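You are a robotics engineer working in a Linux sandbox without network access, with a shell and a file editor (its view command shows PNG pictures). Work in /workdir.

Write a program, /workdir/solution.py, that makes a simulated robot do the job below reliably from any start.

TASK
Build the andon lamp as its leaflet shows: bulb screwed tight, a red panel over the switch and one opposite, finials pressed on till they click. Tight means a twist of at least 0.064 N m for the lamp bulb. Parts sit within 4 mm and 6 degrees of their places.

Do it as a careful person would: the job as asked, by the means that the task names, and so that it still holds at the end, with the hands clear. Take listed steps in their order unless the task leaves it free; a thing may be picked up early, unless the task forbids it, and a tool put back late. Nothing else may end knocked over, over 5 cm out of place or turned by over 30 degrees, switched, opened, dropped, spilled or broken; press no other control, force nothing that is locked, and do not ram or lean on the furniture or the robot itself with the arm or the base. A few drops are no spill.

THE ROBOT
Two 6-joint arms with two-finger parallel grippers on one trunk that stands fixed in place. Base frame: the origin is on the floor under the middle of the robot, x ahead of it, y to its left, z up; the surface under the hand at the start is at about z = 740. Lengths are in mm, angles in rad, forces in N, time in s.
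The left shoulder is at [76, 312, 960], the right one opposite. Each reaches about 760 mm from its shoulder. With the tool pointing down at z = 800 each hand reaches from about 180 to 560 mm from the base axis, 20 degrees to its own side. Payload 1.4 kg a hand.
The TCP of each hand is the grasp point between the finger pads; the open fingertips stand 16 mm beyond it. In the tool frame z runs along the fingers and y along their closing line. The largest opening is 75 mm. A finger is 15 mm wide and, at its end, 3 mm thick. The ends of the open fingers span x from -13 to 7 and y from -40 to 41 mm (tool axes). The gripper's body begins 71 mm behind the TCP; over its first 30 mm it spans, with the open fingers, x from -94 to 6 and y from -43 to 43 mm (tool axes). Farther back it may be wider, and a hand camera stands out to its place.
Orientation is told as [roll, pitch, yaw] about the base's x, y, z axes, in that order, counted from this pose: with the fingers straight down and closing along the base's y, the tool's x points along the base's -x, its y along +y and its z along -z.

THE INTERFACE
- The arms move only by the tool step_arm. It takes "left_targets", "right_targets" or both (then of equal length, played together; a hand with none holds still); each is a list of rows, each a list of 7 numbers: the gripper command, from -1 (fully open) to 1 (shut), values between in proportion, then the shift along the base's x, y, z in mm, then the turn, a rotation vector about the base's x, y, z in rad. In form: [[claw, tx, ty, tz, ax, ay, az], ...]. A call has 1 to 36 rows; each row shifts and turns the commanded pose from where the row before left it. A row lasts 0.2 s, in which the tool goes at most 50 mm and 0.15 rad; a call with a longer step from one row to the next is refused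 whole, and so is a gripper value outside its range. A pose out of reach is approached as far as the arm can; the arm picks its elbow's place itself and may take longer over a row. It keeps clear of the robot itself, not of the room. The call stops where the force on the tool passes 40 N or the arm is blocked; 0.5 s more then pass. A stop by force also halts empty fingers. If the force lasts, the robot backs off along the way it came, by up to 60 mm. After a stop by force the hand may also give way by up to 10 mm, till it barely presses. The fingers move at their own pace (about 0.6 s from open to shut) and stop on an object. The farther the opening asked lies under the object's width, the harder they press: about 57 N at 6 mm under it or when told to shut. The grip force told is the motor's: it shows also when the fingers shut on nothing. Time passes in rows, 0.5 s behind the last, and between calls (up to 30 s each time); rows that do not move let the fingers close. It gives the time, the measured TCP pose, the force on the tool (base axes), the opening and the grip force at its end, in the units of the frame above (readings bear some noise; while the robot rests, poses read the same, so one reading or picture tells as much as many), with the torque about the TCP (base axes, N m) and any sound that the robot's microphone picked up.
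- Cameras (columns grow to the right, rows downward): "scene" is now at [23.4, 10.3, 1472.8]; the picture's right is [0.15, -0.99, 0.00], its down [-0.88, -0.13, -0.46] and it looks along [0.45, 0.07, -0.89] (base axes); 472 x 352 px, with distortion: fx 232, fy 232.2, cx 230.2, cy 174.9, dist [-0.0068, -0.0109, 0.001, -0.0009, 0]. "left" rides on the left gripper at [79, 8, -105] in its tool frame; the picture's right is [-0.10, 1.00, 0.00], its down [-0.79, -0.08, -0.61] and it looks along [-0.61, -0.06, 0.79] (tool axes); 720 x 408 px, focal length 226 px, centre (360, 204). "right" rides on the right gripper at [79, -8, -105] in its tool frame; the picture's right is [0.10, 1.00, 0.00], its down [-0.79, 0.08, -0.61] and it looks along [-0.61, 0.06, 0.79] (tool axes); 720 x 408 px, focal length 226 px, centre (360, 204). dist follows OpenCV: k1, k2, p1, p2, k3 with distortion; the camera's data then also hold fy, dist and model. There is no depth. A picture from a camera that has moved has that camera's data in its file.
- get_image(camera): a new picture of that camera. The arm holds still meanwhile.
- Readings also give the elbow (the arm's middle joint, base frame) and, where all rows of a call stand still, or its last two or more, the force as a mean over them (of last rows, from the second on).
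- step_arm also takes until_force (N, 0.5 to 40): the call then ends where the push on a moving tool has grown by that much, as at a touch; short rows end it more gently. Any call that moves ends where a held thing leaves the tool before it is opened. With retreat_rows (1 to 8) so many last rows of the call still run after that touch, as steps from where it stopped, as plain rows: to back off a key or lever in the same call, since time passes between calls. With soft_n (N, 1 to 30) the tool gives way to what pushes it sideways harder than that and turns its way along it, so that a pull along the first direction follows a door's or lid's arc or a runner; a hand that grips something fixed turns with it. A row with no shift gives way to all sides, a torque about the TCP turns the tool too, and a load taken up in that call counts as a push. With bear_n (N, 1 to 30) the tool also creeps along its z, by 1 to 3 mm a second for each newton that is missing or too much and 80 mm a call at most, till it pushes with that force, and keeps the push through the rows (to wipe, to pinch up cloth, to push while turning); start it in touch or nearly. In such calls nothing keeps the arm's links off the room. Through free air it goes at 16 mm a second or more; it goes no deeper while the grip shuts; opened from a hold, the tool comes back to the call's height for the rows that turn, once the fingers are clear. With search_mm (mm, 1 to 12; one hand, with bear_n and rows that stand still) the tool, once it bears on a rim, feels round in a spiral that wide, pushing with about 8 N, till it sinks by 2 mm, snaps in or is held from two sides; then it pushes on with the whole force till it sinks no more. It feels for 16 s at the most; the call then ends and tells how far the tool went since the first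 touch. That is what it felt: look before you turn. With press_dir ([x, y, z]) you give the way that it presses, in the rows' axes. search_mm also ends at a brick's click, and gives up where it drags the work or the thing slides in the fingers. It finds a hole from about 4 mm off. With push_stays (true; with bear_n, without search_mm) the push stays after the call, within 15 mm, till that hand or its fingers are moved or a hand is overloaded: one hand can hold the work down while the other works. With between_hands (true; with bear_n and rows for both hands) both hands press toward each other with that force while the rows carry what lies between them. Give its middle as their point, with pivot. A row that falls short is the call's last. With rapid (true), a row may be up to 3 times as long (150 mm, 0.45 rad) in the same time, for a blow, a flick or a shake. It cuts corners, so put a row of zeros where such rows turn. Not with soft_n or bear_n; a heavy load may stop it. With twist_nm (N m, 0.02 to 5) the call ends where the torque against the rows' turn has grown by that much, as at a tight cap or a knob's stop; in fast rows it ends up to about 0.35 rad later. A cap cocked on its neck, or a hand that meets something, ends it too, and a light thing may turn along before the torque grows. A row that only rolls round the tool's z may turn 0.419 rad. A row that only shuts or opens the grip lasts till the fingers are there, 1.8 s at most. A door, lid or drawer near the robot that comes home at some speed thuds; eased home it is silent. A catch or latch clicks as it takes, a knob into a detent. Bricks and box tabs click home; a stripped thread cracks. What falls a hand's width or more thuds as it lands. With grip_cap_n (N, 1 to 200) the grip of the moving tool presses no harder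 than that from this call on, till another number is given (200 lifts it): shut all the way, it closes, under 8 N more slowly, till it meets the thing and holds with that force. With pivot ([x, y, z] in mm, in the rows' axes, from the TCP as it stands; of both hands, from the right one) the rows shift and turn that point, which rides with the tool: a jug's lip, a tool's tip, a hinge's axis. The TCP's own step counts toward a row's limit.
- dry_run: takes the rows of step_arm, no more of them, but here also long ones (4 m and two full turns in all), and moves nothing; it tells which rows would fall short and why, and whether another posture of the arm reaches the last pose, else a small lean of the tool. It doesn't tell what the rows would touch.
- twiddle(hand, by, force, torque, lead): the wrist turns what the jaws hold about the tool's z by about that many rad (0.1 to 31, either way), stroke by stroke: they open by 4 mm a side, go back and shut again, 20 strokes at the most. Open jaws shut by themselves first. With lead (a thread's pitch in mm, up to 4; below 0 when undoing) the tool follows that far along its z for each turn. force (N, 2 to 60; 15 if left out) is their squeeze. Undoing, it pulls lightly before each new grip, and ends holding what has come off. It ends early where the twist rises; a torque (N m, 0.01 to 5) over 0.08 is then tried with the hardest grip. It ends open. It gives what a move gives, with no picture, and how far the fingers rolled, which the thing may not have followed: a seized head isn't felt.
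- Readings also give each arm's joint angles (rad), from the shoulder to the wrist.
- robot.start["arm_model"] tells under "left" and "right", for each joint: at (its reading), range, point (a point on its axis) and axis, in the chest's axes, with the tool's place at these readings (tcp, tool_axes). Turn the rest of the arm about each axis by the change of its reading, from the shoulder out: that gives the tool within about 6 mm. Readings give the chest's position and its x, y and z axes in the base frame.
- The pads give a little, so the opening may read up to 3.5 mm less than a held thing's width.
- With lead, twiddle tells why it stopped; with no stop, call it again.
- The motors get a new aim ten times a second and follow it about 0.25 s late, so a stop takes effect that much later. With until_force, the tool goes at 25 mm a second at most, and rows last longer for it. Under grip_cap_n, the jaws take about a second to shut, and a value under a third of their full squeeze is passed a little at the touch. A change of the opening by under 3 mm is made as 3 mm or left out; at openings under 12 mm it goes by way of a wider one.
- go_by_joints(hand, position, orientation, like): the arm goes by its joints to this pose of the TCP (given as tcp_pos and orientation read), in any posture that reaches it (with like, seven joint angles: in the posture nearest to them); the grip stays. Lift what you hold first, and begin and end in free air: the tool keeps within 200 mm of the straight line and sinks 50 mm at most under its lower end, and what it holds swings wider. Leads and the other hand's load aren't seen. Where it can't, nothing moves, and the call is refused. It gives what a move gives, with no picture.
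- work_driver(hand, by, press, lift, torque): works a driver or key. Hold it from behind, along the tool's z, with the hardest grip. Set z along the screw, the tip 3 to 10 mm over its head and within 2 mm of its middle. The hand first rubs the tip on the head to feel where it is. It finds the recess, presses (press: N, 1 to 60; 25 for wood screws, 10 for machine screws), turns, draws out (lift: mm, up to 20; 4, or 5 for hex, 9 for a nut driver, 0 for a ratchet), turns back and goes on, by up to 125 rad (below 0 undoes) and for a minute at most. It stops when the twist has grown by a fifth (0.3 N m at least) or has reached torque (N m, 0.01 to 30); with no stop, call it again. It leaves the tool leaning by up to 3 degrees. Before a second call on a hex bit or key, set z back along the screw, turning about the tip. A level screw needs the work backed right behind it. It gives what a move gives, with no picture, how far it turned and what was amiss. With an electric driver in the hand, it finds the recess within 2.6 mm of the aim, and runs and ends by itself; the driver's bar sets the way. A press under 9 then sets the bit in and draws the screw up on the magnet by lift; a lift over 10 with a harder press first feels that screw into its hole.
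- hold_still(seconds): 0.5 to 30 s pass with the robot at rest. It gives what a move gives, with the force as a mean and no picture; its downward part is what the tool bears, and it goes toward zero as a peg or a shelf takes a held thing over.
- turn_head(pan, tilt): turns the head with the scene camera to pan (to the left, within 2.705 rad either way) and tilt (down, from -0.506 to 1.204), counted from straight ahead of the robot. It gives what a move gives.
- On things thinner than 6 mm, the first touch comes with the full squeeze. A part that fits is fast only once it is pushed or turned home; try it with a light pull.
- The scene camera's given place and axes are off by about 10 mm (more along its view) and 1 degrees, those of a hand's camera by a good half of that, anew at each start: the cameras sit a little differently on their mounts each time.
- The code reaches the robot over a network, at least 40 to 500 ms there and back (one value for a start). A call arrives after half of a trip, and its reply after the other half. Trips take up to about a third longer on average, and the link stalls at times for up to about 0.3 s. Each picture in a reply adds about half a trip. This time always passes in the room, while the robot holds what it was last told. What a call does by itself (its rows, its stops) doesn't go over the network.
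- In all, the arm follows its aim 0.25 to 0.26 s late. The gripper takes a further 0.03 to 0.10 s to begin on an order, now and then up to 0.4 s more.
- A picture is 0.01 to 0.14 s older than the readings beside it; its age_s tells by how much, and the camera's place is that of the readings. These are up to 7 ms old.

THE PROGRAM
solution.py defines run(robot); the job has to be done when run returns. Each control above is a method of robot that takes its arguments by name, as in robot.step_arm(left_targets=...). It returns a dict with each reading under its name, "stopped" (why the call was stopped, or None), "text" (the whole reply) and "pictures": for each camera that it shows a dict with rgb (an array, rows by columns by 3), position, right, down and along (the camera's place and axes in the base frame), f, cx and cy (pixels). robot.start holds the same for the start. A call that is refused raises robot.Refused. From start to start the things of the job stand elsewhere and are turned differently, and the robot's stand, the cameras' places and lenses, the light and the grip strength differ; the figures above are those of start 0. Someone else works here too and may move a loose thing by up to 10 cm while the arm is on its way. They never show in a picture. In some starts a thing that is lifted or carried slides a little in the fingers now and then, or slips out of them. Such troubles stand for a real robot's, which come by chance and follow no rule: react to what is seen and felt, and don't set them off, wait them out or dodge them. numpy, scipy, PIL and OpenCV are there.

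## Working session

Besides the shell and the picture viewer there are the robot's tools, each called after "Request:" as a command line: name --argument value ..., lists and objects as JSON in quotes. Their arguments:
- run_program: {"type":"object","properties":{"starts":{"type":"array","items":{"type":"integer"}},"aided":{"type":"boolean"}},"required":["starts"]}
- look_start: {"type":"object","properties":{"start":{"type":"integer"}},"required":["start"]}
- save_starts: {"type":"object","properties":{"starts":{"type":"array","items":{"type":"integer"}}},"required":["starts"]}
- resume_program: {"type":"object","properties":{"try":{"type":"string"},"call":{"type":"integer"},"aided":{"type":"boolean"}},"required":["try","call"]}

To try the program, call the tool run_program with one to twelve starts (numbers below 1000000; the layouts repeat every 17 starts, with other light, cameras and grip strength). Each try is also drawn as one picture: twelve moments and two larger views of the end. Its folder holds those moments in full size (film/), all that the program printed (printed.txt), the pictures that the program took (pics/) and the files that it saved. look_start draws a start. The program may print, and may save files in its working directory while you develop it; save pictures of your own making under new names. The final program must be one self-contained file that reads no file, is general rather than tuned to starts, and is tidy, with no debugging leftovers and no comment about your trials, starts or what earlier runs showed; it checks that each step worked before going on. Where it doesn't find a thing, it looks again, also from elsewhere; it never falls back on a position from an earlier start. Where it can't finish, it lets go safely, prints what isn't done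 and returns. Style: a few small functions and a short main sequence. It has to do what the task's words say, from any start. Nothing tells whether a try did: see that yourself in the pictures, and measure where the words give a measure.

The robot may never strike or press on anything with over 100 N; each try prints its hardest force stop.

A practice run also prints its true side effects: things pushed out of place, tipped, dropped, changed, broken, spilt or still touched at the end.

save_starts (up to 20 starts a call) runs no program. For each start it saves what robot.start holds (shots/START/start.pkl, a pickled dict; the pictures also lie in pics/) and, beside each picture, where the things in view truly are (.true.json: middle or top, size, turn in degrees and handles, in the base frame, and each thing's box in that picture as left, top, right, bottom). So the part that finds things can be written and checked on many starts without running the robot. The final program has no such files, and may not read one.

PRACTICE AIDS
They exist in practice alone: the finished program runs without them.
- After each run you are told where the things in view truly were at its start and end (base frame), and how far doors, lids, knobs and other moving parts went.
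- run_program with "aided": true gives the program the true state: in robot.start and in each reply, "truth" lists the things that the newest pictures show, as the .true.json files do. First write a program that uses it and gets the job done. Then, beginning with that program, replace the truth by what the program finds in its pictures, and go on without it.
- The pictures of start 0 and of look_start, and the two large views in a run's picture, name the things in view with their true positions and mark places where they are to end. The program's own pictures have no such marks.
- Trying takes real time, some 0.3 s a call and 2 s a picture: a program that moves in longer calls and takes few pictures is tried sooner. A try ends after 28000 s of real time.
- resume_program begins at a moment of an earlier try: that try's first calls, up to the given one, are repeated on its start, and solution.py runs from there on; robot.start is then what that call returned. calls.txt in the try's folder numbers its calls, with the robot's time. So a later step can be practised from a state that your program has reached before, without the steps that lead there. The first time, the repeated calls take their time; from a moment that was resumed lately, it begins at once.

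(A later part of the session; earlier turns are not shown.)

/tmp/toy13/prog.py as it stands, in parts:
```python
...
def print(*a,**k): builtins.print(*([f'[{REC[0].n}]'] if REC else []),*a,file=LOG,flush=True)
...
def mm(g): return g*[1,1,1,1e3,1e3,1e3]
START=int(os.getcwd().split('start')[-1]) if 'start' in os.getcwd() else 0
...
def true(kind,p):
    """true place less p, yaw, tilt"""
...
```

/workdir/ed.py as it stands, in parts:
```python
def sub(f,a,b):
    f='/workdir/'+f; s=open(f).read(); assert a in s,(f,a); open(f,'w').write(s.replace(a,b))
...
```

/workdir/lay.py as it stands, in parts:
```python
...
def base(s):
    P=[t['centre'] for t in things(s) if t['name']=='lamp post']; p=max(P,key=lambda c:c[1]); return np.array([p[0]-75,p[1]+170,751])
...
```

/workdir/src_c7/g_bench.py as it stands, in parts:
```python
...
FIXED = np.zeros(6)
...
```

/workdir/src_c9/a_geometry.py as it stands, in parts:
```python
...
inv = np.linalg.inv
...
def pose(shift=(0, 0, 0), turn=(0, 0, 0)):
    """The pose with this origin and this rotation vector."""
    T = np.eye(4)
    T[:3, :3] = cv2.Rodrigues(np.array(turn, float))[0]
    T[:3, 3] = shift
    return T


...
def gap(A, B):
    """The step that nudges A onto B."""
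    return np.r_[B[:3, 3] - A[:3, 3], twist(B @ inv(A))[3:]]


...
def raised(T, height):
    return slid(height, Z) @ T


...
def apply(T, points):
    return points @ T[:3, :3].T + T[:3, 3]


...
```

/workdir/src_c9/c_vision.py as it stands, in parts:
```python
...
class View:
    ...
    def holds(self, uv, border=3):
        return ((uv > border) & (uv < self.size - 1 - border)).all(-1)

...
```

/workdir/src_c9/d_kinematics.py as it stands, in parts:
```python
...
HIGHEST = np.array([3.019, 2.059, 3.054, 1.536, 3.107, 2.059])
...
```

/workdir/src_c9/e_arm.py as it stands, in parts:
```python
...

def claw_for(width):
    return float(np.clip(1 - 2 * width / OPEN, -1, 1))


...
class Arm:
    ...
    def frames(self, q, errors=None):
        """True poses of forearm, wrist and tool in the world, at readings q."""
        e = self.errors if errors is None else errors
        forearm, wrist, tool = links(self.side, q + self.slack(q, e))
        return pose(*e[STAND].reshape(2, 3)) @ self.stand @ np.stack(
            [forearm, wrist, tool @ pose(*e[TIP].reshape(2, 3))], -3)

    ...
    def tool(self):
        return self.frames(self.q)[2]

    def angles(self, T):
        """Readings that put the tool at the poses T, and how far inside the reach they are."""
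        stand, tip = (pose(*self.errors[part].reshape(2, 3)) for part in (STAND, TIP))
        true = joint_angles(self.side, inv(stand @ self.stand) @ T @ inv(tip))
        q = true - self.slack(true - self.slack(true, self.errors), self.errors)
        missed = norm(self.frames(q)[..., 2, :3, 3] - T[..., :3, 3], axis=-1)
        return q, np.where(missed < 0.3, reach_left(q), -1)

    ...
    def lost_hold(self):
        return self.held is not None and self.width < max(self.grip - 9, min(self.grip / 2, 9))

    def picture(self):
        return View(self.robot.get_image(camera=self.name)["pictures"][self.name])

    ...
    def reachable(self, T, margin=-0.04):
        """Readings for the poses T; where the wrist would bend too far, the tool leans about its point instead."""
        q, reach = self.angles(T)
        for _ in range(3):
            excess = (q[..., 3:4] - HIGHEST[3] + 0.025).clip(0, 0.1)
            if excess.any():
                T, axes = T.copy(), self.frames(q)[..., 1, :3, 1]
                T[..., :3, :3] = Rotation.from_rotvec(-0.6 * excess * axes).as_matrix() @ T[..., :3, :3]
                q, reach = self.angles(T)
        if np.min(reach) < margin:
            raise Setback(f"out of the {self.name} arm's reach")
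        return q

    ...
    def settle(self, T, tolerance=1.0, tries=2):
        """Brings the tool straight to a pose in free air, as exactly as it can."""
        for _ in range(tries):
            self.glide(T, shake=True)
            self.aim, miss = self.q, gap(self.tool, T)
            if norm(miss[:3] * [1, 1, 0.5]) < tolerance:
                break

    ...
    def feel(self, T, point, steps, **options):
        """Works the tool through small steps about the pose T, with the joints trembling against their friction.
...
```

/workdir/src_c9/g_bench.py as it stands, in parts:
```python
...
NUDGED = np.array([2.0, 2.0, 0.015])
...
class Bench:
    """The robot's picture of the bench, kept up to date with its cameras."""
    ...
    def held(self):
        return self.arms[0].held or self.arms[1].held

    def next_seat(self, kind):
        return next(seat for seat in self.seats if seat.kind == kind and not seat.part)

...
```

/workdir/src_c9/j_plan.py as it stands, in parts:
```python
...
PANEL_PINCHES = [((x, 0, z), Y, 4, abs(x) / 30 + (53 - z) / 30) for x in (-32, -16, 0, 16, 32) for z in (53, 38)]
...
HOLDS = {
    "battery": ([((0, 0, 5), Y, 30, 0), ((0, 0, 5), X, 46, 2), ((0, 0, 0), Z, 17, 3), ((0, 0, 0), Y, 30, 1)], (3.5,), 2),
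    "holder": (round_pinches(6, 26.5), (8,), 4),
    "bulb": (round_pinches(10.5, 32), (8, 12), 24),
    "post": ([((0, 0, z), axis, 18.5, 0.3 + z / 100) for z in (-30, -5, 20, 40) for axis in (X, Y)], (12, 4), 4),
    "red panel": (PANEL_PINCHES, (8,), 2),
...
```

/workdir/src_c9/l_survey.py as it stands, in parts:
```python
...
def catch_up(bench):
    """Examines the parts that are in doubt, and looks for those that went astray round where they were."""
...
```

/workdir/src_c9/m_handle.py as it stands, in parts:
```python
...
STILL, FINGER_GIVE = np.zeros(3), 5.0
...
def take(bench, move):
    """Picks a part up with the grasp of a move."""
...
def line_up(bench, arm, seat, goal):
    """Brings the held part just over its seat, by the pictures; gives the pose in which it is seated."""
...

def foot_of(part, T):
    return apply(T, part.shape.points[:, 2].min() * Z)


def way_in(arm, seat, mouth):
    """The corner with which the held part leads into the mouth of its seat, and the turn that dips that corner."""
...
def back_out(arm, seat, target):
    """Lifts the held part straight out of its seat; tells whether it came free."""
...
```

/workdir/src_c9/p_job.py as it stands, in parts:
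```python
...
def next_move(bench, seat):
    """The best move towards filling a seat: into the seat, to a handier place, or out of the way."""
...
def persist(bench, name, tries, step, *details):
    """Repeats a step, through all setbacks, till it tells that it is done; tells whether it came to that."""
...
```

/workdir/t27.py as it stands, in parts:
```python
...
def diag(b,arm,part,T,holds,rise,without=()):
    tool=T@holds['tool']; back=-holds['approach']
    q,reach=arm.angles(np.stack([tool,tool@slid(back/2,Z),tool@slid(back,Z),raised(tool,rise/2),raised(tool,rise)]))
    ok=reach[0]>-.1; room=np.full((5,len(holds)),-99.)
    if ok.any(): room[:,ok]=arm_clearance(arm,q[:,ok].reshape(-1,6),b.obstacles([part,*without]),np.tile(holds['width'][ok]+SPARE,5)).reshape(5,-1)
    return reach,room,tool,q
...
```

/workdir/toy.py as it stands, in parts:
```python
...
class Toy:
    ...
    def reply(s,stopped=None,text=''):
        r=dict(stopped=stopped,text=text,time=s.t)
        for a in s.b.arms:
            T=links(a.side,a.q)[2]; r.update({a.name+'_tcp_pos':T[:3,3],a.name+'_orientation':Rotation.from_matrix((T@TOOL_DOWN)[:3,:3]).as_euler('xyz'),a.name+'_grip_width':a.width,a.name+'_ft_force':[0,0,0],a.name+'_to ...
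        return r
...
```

```bash
cd /workdir && cat src/f_room.py && cat mk.py && cat dbg.py
```

```text
# ---------------------------------------------------------------- keeping clear

ROOMY = 32.0
LEVER = np.array([400, 400, 300, 200, 200, 100])
TRUNK = Shape(box("black", (-200, 147), 832, (600, 852)) + box("black", (-60, 75), 110, (852, 1600))
              + [block for y, half in itertools.product((300, -300), ((45, 28), (28, 45)))
                 for block in placed(box("black", 2 * half[0], 2 * half[1], (852, 975)), pose([60, y, 0]))])
OPEN_HAND = Shape(placed(finger_solids(1, False), pose(37.5 * Y)) + placed(finger_solids(-1, False), pose(-37.5 * Y)))
LIMBS = [Shape(box("white", (0, 245), 80, (-35, 100))),
         Shape(box("black", (-35, 40), 70, (-32, 40)) + box("black", (-35, 40), 90, (40, 108))
               + box("black", (40, 95), 62, (-31, 45)))]


@functools.cache
def skin(shape, spacing):
    """Points spread over the faces of a body."""
    points = []
    for _, corners in shape.solids:
        for triangle in corners[ConvexHull(corners).simplices]:
            n = int(norm(triangle - np.roll(triangle, 1, 0), axis=1).max() / spacing * 2) + 1
            points.append([(i, j, n - i - j) for i in range(n + 1) for j in range(n + 1 - i)] @ triangle / n)
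    points = np.concatenate(points)
    outermost = points[np.argsort(-norm(points - points.mean(0), axis=1))]
    return outermost[np.unique(outermost // spacing, axis=0, return_index=True)[1]]


@functools.cache
def patches(shape, spacing):
    """The skin of a body in bunches of 16 neighbouring points."""
    bunches, ready = [skin(shape, spacing)], []
    while bunches:
        p = bunches.pop()
        if len(p) <= 16:
            ready.append(np.resize(p, (16, 3)))
        else:
            bunches += np.array_split(p[np.argsort(p[:, np.ptp(p, axis=0).argmax()])], 2)
    return np.array(ready)


class Obstacles:
    """Bodies in the world, each of their solids taken as a block."""

    def __init__(self, bodies, roomy=16.0):
        self.roomy = roomy
        self.into = np.array([pose(-c.mean(0)) @ inv(T) for shape, T in bodies for c in shape.corners])
        self.half = np.concatenate([np.ptp(shape.corners, axis=1) / 2 for shape, _ in bodies])

    @staticmethod
    def distance(local, half):
        out = abs(local) - half
        return norm(np.maximum(out, 0), axis=-1) + np.minimum(out.max(-1), 0)

    def gaps(self, points):
        """Distance from each point to the nearest block."""
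        return functools.reduce(np.minimum, (self.distance(apply(T, points), half)
                                             for T, half in zip(self.into, self.half)))

    def clearance(self, shape, poses, spacing, berth=0.0):
        """Free room round a body at each of its poses, less the berth it needs, as far as it matters."""
        points = patches(shape, spacing)
        centres = points.mean(1)
        radii, middle = norm(points - centres[:, None], axis=2).max(1), centres.mean(0)
        local = self.into @ poses[:, None]
        bound = norm(points - middle, axis=2).max() + berth + self.roomy
        which, block = np.nonzero(self.distance(apply_each(local, middle), self.half) < bound)
        local, half = local[which, block, :3].transpose(0, 2, 1), self.half[block, None]
        pair, patch = np.nonzero(self.distance(centres @ local[:, :3] + local[:, 3:], half) < radii + berth + self.roomy)
        near = self.distance(points[patch] @ local[pair, :3] + local[pair, 3:], half[pair]).min(1)
        room = np.full(len(poses), self.roomy)
        np.minimum.at(room, which[pair], near - berth)
        return room


def arm_clearance(arm, q, obstacles, width, load=None):
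    """Free room round the arm at joint angles q[n]; load is (shape, pose in the tool's frame)."""
    forearm, wrist, tool = np.moveaxis(arm.frames(q), 1, 0)
    parts = [(finger, tool @ slid(s * width / 2, Y), 4, 0) for finger, s in zip(arm.fingers, (1, -1))]
    parts += [(arm.palm, tool, 8, 2), (HEEL, tool, 10, 0), (MOTOR, tool, 10, 3), (BRACKET, tool, 8, 3)]
    parts += [(load[0], tool @ load[1], 6, 0)] if load else []
    limbs = [(shape, T, 16, 6) for shape, T in zip(LIMBS, (forearm, wrist))]
    trunk, told = Obstacles([(TRUNK, np.eye(4))]), links(arm.side, q)[2]
    own = [(OPEN_HAND, told, 12, 28), (MOTOR, told, 16, 12), (BRACKET, told, 16, 0)]
    own += [(load[0], told @ load[1], 12, 10)] if load else []
    refused = [norm((q - bad) * LEVER, axis=1) / 4 - 10 for bad in arm.refused]
    return np.min([obstacles.clearance(*part) for part in parts + limbs]
                  + [2 * trunk.clearance(*part) for part in own] + refused, axis=0)


def way_up(arm, q, clearance):
    """Joint angles that lead from q up and out into the open, step by step."""
    way = [q]
    for stride in (15, 20, 25, 30, 40, 50, 60, 70):
        steps = way[-1] + stride * unit(RANDOM.normal([0, -0.7, -0.3, 0, 0, 0], 1, (50, 6))) / LEVER
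        room = clearance(np.r_[steps, (steps + way[-1]) / 2]).reshape(2, -1)
        downward, height = arm.frames(steps)[:, 2, 2, 2:].T
        worth = room.min(0) + room[0] + height.clip(None, 430) - 80 * downward + 1000 * reach_left(steps).clip(None, 0.04)
        way.append(steps[worth.argmax()])
    return way[1:]


def shortest_way(nodes, free):
    """The shortest chain of free steps from the first node to the second, or None."""
    cost, known = norm((nodes[:, None] - nodes) * LEVER, axis=2) + 60, set()
    for _ in range(150):
        _, following = dijkstra(cost, indices=1, return_predecessors=True)
        way = [0]
        while way[-1] not in (1, -9999):
            way.append(following[way[-1]])
        if way[-1] != 1:
            break
        for a, b in sorted(zip(way, way[1:]), key=lambda pair: cost[pair]):
            if (a, b) not in known and not free(nodes[a], nodes[b]):
                cost[[a, b]] *= 1.03
                cost[a, b] = cost[b, a] = np.inf
                break
            known.add((a, b))
        else:
            return list(nodes[way[1:]])
    return None


def route(arm, goal, clearance):
    """Joint angles to pass on a free way to the goal: the farther from its ends, the more room it keeps."""
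    ends = nodes = np.array([arm.aim, goal])
    allowed = np.minimum(0.8 * clearance(ends), clearance(ends)) - 1
    for growth, most, extra in ((0.25, 30, None), (0.25, 30, 0), (0.15, 24, 20), (0.08, 16, 30), (0.04, 10, 60)):
        def blocked(q):
            need = allowed + growth * norm((q[:, None] - ends) * LEVER, axis=2)
            return clearance(q) < need.min(1).clip(None, most)

        if extra is not None:
            ups = np.array([way_up(arm, end, clearance) for end in ends])
            between = ups[0, -1] + RANDOM.uniform(0, 1, (extra, 1)) * (ups[1, -1] - ups[0, -1])
            nodes = np.r_[ups.reshape(-1, 6), between + RANDOM.normal(0, 0.2, (extra, 6))]
            nodes = np.r_[ends, nodes[(reach_left(nodes) > 0.02) & ~blocked(nodes)]]
        way = shortest_way(nodes, lambda a, b: not blocked(np.linspace(a, b, int(norm((b - a) * LEVER) / 16) + 3)).any())
        if way:
            print("  tight route", most) if most < 24 else None  #dbg
            return way
    raise Setback("no free way for the arm")
"""mk.py -> final file; mk.py - -> with debugging; mk.py RUNDIR CALL -> for resume_program; mk.py exp.py"""
import glob,sys
s=''.join(open(f).read() for f in sorted(glob.glob('/workdir/src/[a-z]_*.py'))); a=sys.argv[1:]
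if a:
    s+='\n'+open('/workdir/hooks.py').read()+(open(a[0]).read() if a[0].endswith('.py') else '')
    s+='''
_run=run
def run(robot):
    open('prog.py','w').write(open('/workdir/solution.py').read())
    REC.append(rec.Rec(robot))
    try: _run(REC[0])
    except SystemExit: pass
    except Exception: print(traceback.format_exc()); builtins.print('CRASH')
'''
else: s=''.join(l for l in s.splitlines(True) if '#dbg' not in l)
open('/workdir/solution.py','w').write(s); compile(s,'solution.py','exec'); print(s.count('\n'),'lines')
from dat import *
def rd(run,s): return glob.glob(f'/workdir/runs/{int(run):03d}_start{s}')[0]
def states(run,s): return sorted(int(f.split('state')[1][:-4]) for f in glob.glob(rd(run,s)+'/state*.pkl'))
def restore(run,s,n,C): return rec.restore(rd(run,s)+f'/state{n}.pkl',globals(),types.SimpleNamespace(start=rec.unstrip(C[0][2])))
def view_at(b,C,u):
    for a in b.arms: a.read([c[2] for c in C[:u] if 'left_tcp_pos' in c[2]][-1])
    cam=C[u][1]['camera']; return b.arms[cam=='right'],View(rec.unstrip(C[u][2])['pictures'][cam])
def survey_views(run,s):
    C=rec.calls(run,s); n=states(run,s)[0]; b,_=restore(run,s,n,C); b.found=b.loose(); b.things=[t for t in b.things if t not in b.found]; V=[]
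    for u in range(6,n+1):
        if C[u][0]=='get_image' and C[u][1]['camera']!='scene':
            a,v=view_at(b,C,u); b.look(a,view=v); v.n=u
            if v.placed: V.append(study(b,v))
    return b,V
def pics(run,s,ns,cols=2,scale=1,box=None):
    C=rec.calls(run,s); ims=[]
    for n in ns:
        while C[n][0]!='get_image': n+=1
        im=list(rec.unstrip(C[n][2])['pictures'].values())[0]['rgb']; im=np.ascontiguousarray(im[::-1,::-1] if im.shape[1]>700 else im)
        ims.append(zoom(im,box or (0,0,9999,9999),scale,.8))
    sheet(ims,cols,labels=ns)
def crop(v,p,r,s=200):
    c=apply(inv(v.pose),np.array(p,float)); uv=v.project(c); r=r*v.f/max(c[2],1)
    return cv2.warpAffine(v.rgb,np.array([[-2*r/s,0,uv[0]+r],[0,-2*r/s,uv[1]+r]]),(s,s),flags=cv2.INTER_CUBIC|cv2.WARP_INVERSE_MAP) if c[2]>20 and v.holds(uv) else None
```

```bash
cd /workdir && cat ed.py && cat src/a_geometry.py | sed -n 1,80p && python lay.py | head -40 | cut -c1-200
```

```text
def sub(f,a,b):
    f='/workdir/'+f; s=open(f).read(); assert a in s,(f,a); open(f,'w').write(s.replace(a,b))
def between(f,a,b,new):
    f='/workdir/'+f; s=open(f).read(); i=s.index(a); j=s.index(b,i) if b else len(s); open(f,'w').write(s[:i]+new+s[j:])
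"""Builds the andon lamp with two soft, uncalibrated arms.

Everything is measured by fitting solid models to the edges in the pictures.
Poses are 4x4 matrices in mm.  The world frame stands on the board under the
middle of the lamp base, with z up and the switch on the -x side.
"""
import functools
import itertools

import cv2
import numpy as np
from scipy.linalg import block_diag
from scipy.sparse.csgraph import dijkstra
from scipy.spatial import ConvexHull
from scipy.spatial.transform import Rotation

# ---------------------------------------------------------------- poses

inv = np.linalg.inv
norm = np.linalg.norm
X, Y, Z = np.eye(3)
RANDOM = np.random.default_rng(0)


def pose(shift=(0, 0, 0), turn=(0, 0, 0)):
    """The pose with this origin and this rotation vector."""
    T = np.eye(4)
    T[:3, :3] = cv2.Rodrigues(np.array(turn, float))[0]
    T[:3, 3] = shift
    return T


def twist(T):
    """Shift and rotation vector of a pose, as six numbers."""
    return np.r_[T[:3, 3], Rotation.from_matrix(T[:3, :3]).as_rotvec()]


def nudged(T, step):
    """T shifted and turned about its own origin, along the outer axes."""
    out = pose(turn=step[3:]) @ T
    out[:3, 3] = T[:3, 3] + step[:3]
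    return out


def gap(A, B):
    """The step that nudges A onto B."""
    return np.r_[B[:3, 3] - A[:3, 3], twist(B @ inv(A))[3:]]


def slid(distance, way):
    """Shifts along a direction, for any array of distances."""
    T = np.tile(np.eye(4), np.shape(distance) + (1, 1))
    T[..., :3, 3] = np.multiply.outer(distance, way)
    return T


def raised(T, height):
    return slid(height, Z) @ T


def frame(x, y, z, origin):
    T = np.eye(4)
    T[:3] = np.column_stack([x, y, z, origin])
    return T


def apply(T, points):
    return points @ T[:3, :3].T + T[:3, 3]


def slopes(function, size):
    """Derivatives of a pose-valued function of some numbers about zero, one column each."""
    centre = function(np.zeros(size))
    return np.array([gap(centre, function(1e-4 * e)) for e in np.eye(size)]).T / 1e-4


def unit(v):
    return v / np.maximum(norm(v, axis=-1, keepdims=True), 1e-9)


0 base 440,50: battery(-183,-67,8 y159) brassf(12,-107,9 y-174) bulbho(-192,-248,15 y-104) lampbu(19,-360,16 y30 t90) lipped(43,424,11 y-82) lipped(-58,445,11 y36) plainr(-50,275,5 y0) plainr(-50,320,
1 base 490,0: battery(138,41,4 y91 t38) brassf(-42,146,9 y93) bulbho(-184,-199,15 y-123) lampbu(-164,-284,16 y55 t90) lipped(73,358,11 y-75) lipped(-63,502,0 y-21) plainr(-101,271,5 y-12) plainr(-131,
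2 base 490,50: battery(174,38,-3 y89) brassf(30,-136,9 y150) bulbho(149,-223,11 y140 t11) lampbu(7,-457,13 y-71 t123) lipped(41,366,11 y-6) lipped(-139,434,11 y-129) plainr(-50,275,5 y0) plainr(35,457
3 base 490,50: battery(-43,-264,8 y-60) brassf(-116,-17,9 y110) bulbho(-188,-240,15 y-138) lampbu(-182,-360,16 y23 t90) lipped(34,356,11 y177) lipped(-37,505,0 y31) plainr(-50,275,5 y0) plainr(-50,320
4 base 440,150: battery(-130,52,8 y-76) brassf(125,-204,9 y-29) bulbho(-176,-26,15 y-44) lampbu(-164,-288,16 y-79 t90) lipped(-50,365,11 y0) lipped(-18,476,-2 y17 t90) plainr(-183,349,5 y81) plainr(-5
5 base 440,-50: battery(-123,-253,8 y-76) brassf(-222,-11,-3 y-128 t90) bulbho(-214,-114,14 y127 t15) lampbu(114,-319,16 y-60 t90) lipped(-88,373,11 y67) lipped(81,346,11 y-69) plainr(-50,275,5 y0) pl
6 base 440,50: battery(-198,-178,8 y178) brassf(142,-66,-3 y-71 t104) bulbho(-61,-238,15 y-59) lampbu(15,-373,16 y-14 t90) lipped(59,419,11 y40) lipped(-108,478,-2 y-179 t90) plainr(-50,275,5 y0) plai
7 base 490,-50: battery(-159,-39,8 y-147) brassf(-16,-154,9 y-28) bulbho(162,-180,10 y-108 t12) lampbu(10,-411,16 y-99 t90) lipped(-50,365,11 y0) lipped(10,464,7 y60 t11) plainr(-50,275,5 y0) plainr(-
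8 base 490,150: battery(-180,-81,8 y75) brassf(-121,47,9 y-85) bulbho(-92,-154,15 y-159) lampbu(4,-380,16 y62 t90) lipped(-5,472,-2 y-176 t90) lipped(-50,410,11 y0) plainr(5,275,5 y175) plainr(-83,326
9 base 490,100: battery(-177,-156,8 y-167) brassf(-62,-207,9 y-7) bulbho(-99,-270,15 y-21) lampbu(-6,-383,16 y14 t90) lipped(-50,365,11 y0) lipped(-50,410,11 y0) plainr(-50,275,5 y0) plainr(-35,520,-2
10 base 490,150: battery(-96,-182,8 y107) brassf(-204,-196,9 y-2) bulbho(8,-238,15 y125) lampbu(-62,-325,16 y74 t90) lipped(-50,365,11 y0) lipped(-43,467,7 y-133 t11) plainr(-50,275,5 y0) plainr(-50,3
11 base 440,50: battery(-169,-201,8 y92) brassf(-177,-12,9 y-116) bulbho(-35,-211,15 y-37) lampbu(19,-388,16 y66 t90) lipped(-80,330,11 y174) lipped(-50,410,11 y0) plainr(-50,275,5 y0) plainr(21,513,-
12 base 490,0: battery(-168,-86,8 y9) brassf(-128,77,9 y95) bulbho(-199,-261,15 y99) lampbu(-67,-408,16 y-18 t90) lipped(-146,392,11 y-177) lipped(-121,488,3 y30 t90) plainr(-50,275,5 y0) plainr(-109,
13 base 440,50: battery(-170,-245,8 y171) brassf(111,-188,9 y-135) bulbho(8,-270,15 y100) lampbu(122,-289,16 y86 t94) lipped(-57,483,0 y31) lipped(-50,410,11 y0) plainr(-50,275,5 y0) plainr(-124,351,5
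14 base 440,0: battery(118,72,8 y-126) brassf(-201,20,9 y93) bulbho(-19,-220,15 y151) lampbu(88,-402,16 y24 t90) lipped(-161,367,11 y90) lipped(-32,390,11 y13) plainr(15,293,5 y150) plainr(-13,513,-6 
15 base 440,100: battery(-103,-213,8 y-64) brassf(-175,6,9 y139) bulbho(-198,-182,15 y-60) lampbu(-185,-303,16 y-61 t90) lipped(69,382,11 y89) lipped(-52,508,0 y-66) plainr(-50,275,5 y0) plainr(-50,32
16 base 490,150: battery(-61,-214,8 y-109) brassf(152,-138,-2 y15) bulbho(-194,-130,15 y50) lampbu(-170,-335,16 y175 t90) lipped(13,410,11 y-53) lipped(-86,500,0 y180) plainr(-50,275,5 y0) plainr(-50,
```

```bash
cd /workdir && python - <<'E'
from ed import *
sub('src/e_arm.py','''        """Readings for the poses T; where the wrist would bend too far, the tool leans about its point instead."""
        q, reach = self.angles(T)
        for _ in range(3):
            excess = (q[..., 3:4] - HIGHEST[3] + 0.025).clip(0, 0.1)
            if excess.any():
                T, axes = T.copy(), self.frames(q)[..., 1, :3, 1]
                T[..., :3, :3] = Rotation.from_rotvec(-0.6 * excess * axes).as_matrix() @ T[..., :3, :3]
                q, reach = self.angles(T)
''','''        """Readings for the poses T; to spare the wrist, the tool leans about its point or the foot of what it holds."""
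        q, reach = self.angles(T)
        point = pose(foot_of(self.held, self.held.pose)) if self.held else np.eye(4)
        for _ in range(3):
            excess = (q[..., 3:4] - HIGHEST[3] + 0.025).clip(0, 0.1)
            if excess.any():
                T, axes = T @ point, self.frames(q)[..., 1, :3, 1]
                T[..., :3, :3] = Rotation.from_rotvec(-0.6 * excess * axes).as_matrix() @ T[..., :3, :3]
                T = T @ inv(point)
                q, reach = self.angles(T)
''')
sub('src/m_handle.py','''def foot_of(part, T):
    return apply(T, part.shape.points[:, 2].min() * Z)


''','')
sub('src/e_arm.py','''def claw_for(width):''','''def foot_of(part, T):
    return apply(T, part.shape.points[:, 2].min() * Z)


def claw_for(width):''')
E
cat > x5.py <<'E'

def panel_steps(v, back, lead, lean):
    if v == 'B':
        return [(0, back + 9 * Z, lean, STILL), (6, back - Z, lean, STILL), (3, back - Z, lean, -0.5 * Z),
                (6, lead - Z, lean, lead - 0.5 * Z), (7, lead - 6 * Z, 0.2 * lean, lead - Z), (6, -8 * Z, STILL, 0.5 * lead - 1.5 * Z), (3, -8 * Z, STILL, -1.5 * Z)]
    return [(0, back + 9 * Z, lean, STILL), (7, back - 3 * Z, lean, STILL), (2, back - 3 * Z, lean, STILL),
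            (6, lead - 3 * Z, lean, 1.8 * lead), (9, lead - 7 * Z, 0.1 * lean, 1.8 * lead - Z), (5, -8 * Z, STILL, lead - 1.5 * Z), (3, -8 * Z, STILL, -1.5 * Z)]

PLAN = [(1,0,0,0),(-1,0,0,0),(1,2,2,0),(1,-2,-2,0),(1,0,2,-6),(1,0,0,2),(1,0,3.5,0),(1,0,-3.5,0),(1,3.5,0,0),(1,-3.5,0,0),(-1,2,-2,0),(-1,-2,2,0),(1,6.5,0,0),(1,0,0,0),(1,-6.5,0,0),(1,0,0,0)]
if START % 2:
    for k in ('red panel', 'cream panel'):
        HOLDS[k] = ([(m, a, w, abs(m[0]) / 30 + (m[2] - 38) / 4) for m, a, w, p in PANEL_PINCHES], (8,), 2)

def trials(bench):
    seat = bench.next_seat('red panel')
    catch_up(bench)
    move = next_move(bench, seat); arm, part = move.arm, move.part
    print('  MOVE', arm.name, round(move.cost, 1), move.hold['middle'], move.goal[:3, 3], np.degrees(np.arccos(-(move.goal @ move.hold['tool'])[2, 2])).round())
    if not arm.held: take(bench, move)
    while PLAN:
        target = line_up(bench, arm, seat, move.goal)
        near, dx, dy, dz = PLAN.pop(0); v = 'BC'[(len(PLAN) + START // 2) % 2]
        T = arm.tool @ part.pose; e = true(part.kind, T[:3, 3]); pinch = apply(T, move.hold['middle'])
        if e != '' and abs(e[0][1]) > 2:
            fix = pose(pinch, X * e[0][1] / move.hold['middle'][2]) @ pose(-pinch) @ T
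            part.pose = arm.taken = inv(arm.tool) @ fix; print('  FIXED', e)
        mouth = raised(target, seat.entry); foot = foot_of(part, mouth); pinch = apply(mouth, move.hold['middle'])
        far = np.sign(arm.tool[1, 2]) * bench.base.pose[:3, 1]
        lead = -near * far; lean = np.cross(Z, lead * 0.07); back = -2 * lead
        real = mouth
        mouth = pose(pinch + dx * X + dz * Z, X * dy * np.sign(arm.tool[1, 2]) / 115) @ pose(-pinch) @ mouth; foot = foot_of(part, mouth)
        rim = pose(foot + back, lean) @ pose(-foot) @ mouth
        bench.lamp_cover = bench.lamp_cover + np.diag(NUDGED ** 2)
        try:
            arm.settle(raised(rim, 9) @ inv(part.pose), 1.5)
            n = mm(gap(raised(rim, 9), arm.tool @ part.pose))
            arm.feel(mouth @ inv(part.pose), foot, panel_steps(v, back, lead, lean))
            g = mm(gap(real, arm.tool @ part.pose)); f = foot_of(part, arm.tool @ part.pose) - foot_of(part, real)
            F = arm.force; arm.picture()
            print('  TRIAL', v, near, dx, dy, dz, 'OK ' if f[2] < -6 else 'BAD', 'foot', f, 'rot', g[3:].round(), 'F', F, 'near', n[:3], 'err', e and e[0], 'then', (true(part.kind, (arm.tool @ part.pose)[:3, 3]) or [0])[0], 'J4 %.2f' % arm.q[3])
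        except Setback as s:
            print('  TRIAL', v, near, dx, dy, dz, 'SETBACK', s)
            if arm.lost_hold(): raise
        if not back_out(arm, seat, target): print('  STUCK')
    return True

def run(robot):
    bench = Bench(robot)
    steps = [("calibrate the cameras", 2, calibrate), ("find the board", 2, find_board)]
    steps += [("get a hand's bearings", 6, get_bearings, arm) for arm in bench.arms]
    steps += [("find the parts", 4, survey), ("make room", 20, make_room), ("post", 10, fill, bench.seats[3]), ("post", 10, fill, bench.seats[4]), ("trials", 4, trials)]
    for step in steps:
        print('==', step[0], max(a.reply["time"] for a in bench.arms), time.process_time())
        if not persist(bench, *step): break
    print('== end', max(a.reply["time"] for a in bench.arms), time.process_time())
E
python mk.py x5.py && sed -n 1,60p toy.py
```

```text
2477 lines
"""offline kinematic stand-in: python toy.py START [drop=N] [move=N]"""
import runpy,os,sys,types,pickle,json,time
os.chdir('/workdir'); import t16,lay; from dev import *
def render(cam,f,c,size,bodies):
    W,H=size; Zb=np.full((H,W),1e4,np.float32); im=np.zeros((H,W,3),np.float32)+COLOURS['room']; cols=np.array(list(COLOURS.values()),np.float32); up=inv(cam)[:3,2]
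    light=unit(up+.35*inv(cam)[:3,0]+.2*inv(cam)[:3,1])
    for sh,T in bodies:
        T=inv(cam)@T
        for pl,co,m in zip(sh.planes_at(T).astype(np.float32),apply(T,sh.corners),sh.material):
            if (co[:,2]<1).all(): continue
            uv=c+f*co[:,:2]/np.maximum(co[:,2:],1); lo,hi=(uv.min(0),uv.max(0)+2) if (co[:,2]>1).all() else (np.zeros(2),np.array(size))
            x0,y0=np.clip(lo,0,size).astype(int); x1,y1=np.clip(hi,0,size).astype(int)
            if x1<=x0 or y1<=y0: continue
            pl=np.unique(pl,axis=0); u=((np.arange(x0,x1)-c[0])/f).astype(np.float32)[None,None]; v=((np.arange(y0,y1)-c[1])/f).astype(np.float32)[None,:,None]
            sl=pl[:,0,None,None]*u+pl[:,1,None,None]*v+pl[:,2,None,None]+np.float32(1e-9); r=-pl[:,3,None,None]/sl; e=np.where(sl<0,r,-1e9); near=e.max(0)
            hit=(near<np.where(sl>0,r,1e9).min(0))&(near>1)&(near<Zb[y0:y1,x0:x1])
            if hit.any(): Zb[y0:y1,x0:x1][hit]=near[hit]; im[y0:y1,x0:x1][hit]=cols[m]*np.exp(.35*(pl[e[:,hit].argmax(0),:3]@light-1))[:,None]
    return (cv2.GaussianBlur(im,(0,0),.7)+np.random.normal(0,1.5,im.shape)).clip(0,255).astype(np.uint8)
class Toy:
    class Refused(Exception): pass
    def __init__(s,n,opt):
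        s.b=t16.fake(n); s.st=pickle.load(open(f'shots/{n}/start.pkl','rb')); s.t=0; s.opt=opt; s.rng=np.random.default_rng(n); s.picks=0; s.turned=0
        while sum(t.kind=='finial' for t in s.b.things)<4:
            p=np.r_[s.rng.uniform(-190,60),s.rng.uniform(-200,90),9.1]
            if s.b.obstacles().gaps(p[None])[0]>40: s.b.things.append(Thing('finial',pose(p)))
        for a in s.b.arms: a.read(s.st); a.errors[ZERO][3:]=s.rng.normal(0,.03,3); a.cmd=links(a.side,a.q)[2]
        s.seats=lamp_seats(s.b.base); s.start={**s.reply(),'pictures':{c:s.pic(c) for c in('left','right','scene')}}
    def reply(s,stopped=None,text=''):
        r=dict(stopped=stopped,text=text,time=s.t)
        for a in s.b.arms:
            T=links(a.side,a.q)[2]; r.update({a.name+'_tcp_pos':T[:3,3],a.name+'_orientation':Rotation.from_matrix((T@TOOL_DOWN)[:3,:3]).as_euler('xyz'),a.name+'_grip_width':a.width,a.name+'_ft_force':[0,0,0],a.name+'_torque':[0,0,0],a.name+'_gripper_force':0})
        return r
    def pic(s,c):
        bodies=s.b.bodies()+[x for a in s.b.arms for x in s.b.arm_bodies(a) if x[0] is not BRACKET or a.name!=c]+[(a.held.shape,a.tool@a.held.pose) for a in s.b.arms if a.held]; p=dict(s.st['pictures'][c]); p.pop('dist',0); a=s.b.arms[c=='right']
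        if c=='scene': told=View(p).told; cam=a.stand@told
        else: cam=a.tool@a.mount; told=links(a.side,a.q)[2]@a.mount; p.update(right=told[:3,0],down=told[:3,1],along=told[:3,2],position=told[:3,3])
        p['rgb']=render(cam,p['f'],np.array([p['cx'],p['cy']])-.5,p['rgb'].shape[1::-1],bodies); return p
    def get_image(s,camera): return {**s.reply(),'pictures':{camera:s.pic(camera)}}
    def turn_head(s,**k): return s.reply()
    def twiddle(s,**k): return s.reply(text='the twist rose')
    def rest(s,t):
        if t.kind=='base': return
        for seat in s.seats:
            for G in alike(t.kind,seat.local) if seat.kind==t.kind else []:
                G=s.b.base.pose@G; g=gap(G,t.pose)
                if norm(g[:2])<3 and norm(g[3:])<.2 and g[2]<seat.entry: t.pose=raised(G,-7*(t.kind=='bulb')*min(s.turned/19,1)); t.sat=1; print('   TOY seated',t.kind,g[:3]); return
        R=max(LOOKS[t.kind][1],key=lambda R:abs(R[2,:3]@t.pose[2,:3])) if t.kind not in('bulb','post') else None
        if t.kind in('bulb','post') or t.kind=='finial' and t.pose[2,2]<.8: T=pose(turn=np.arctan2(t.pose[1,2],t.pose[0,2])*Z)@ON_END
        else:
            k=abs(t.pose[2,:3]).argmax(); d=t.pose[:3,k]*np.sign(t.pose[2,k]); T=pose(turn=unit(np.cross(d,Z))*np.arccos(d[2].clip(-1,1)))@t.pose
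        h=t.pose[2,3]; T[:3,3]=t.pose[:3,3]; t.pose=raised(T,ground(T[:3,3])-apply(T,t.shape.points)[:,2].min()); print('   TOY put down',t.kind,t.pose[:3,3],'fell %.0f'%(h-t.pose[2,3]))
    def step_arm(s,**k):
        a=s.b.arms['right_targets' in k]; rows=k[a.name+'_targets']; s.t+=.2*len(rows)+.9; assert 0<len(rows)<=36; worst=9
        if 'twist_nm' in k:
            s.turned+=abs(sum(r[6] for r in rows))
            if s.turned>19:
                for t in s.b.things:
                    if t.kind=='bulb': t.down=1
                return s.reply('the torque grew')
        for r in rows:
```

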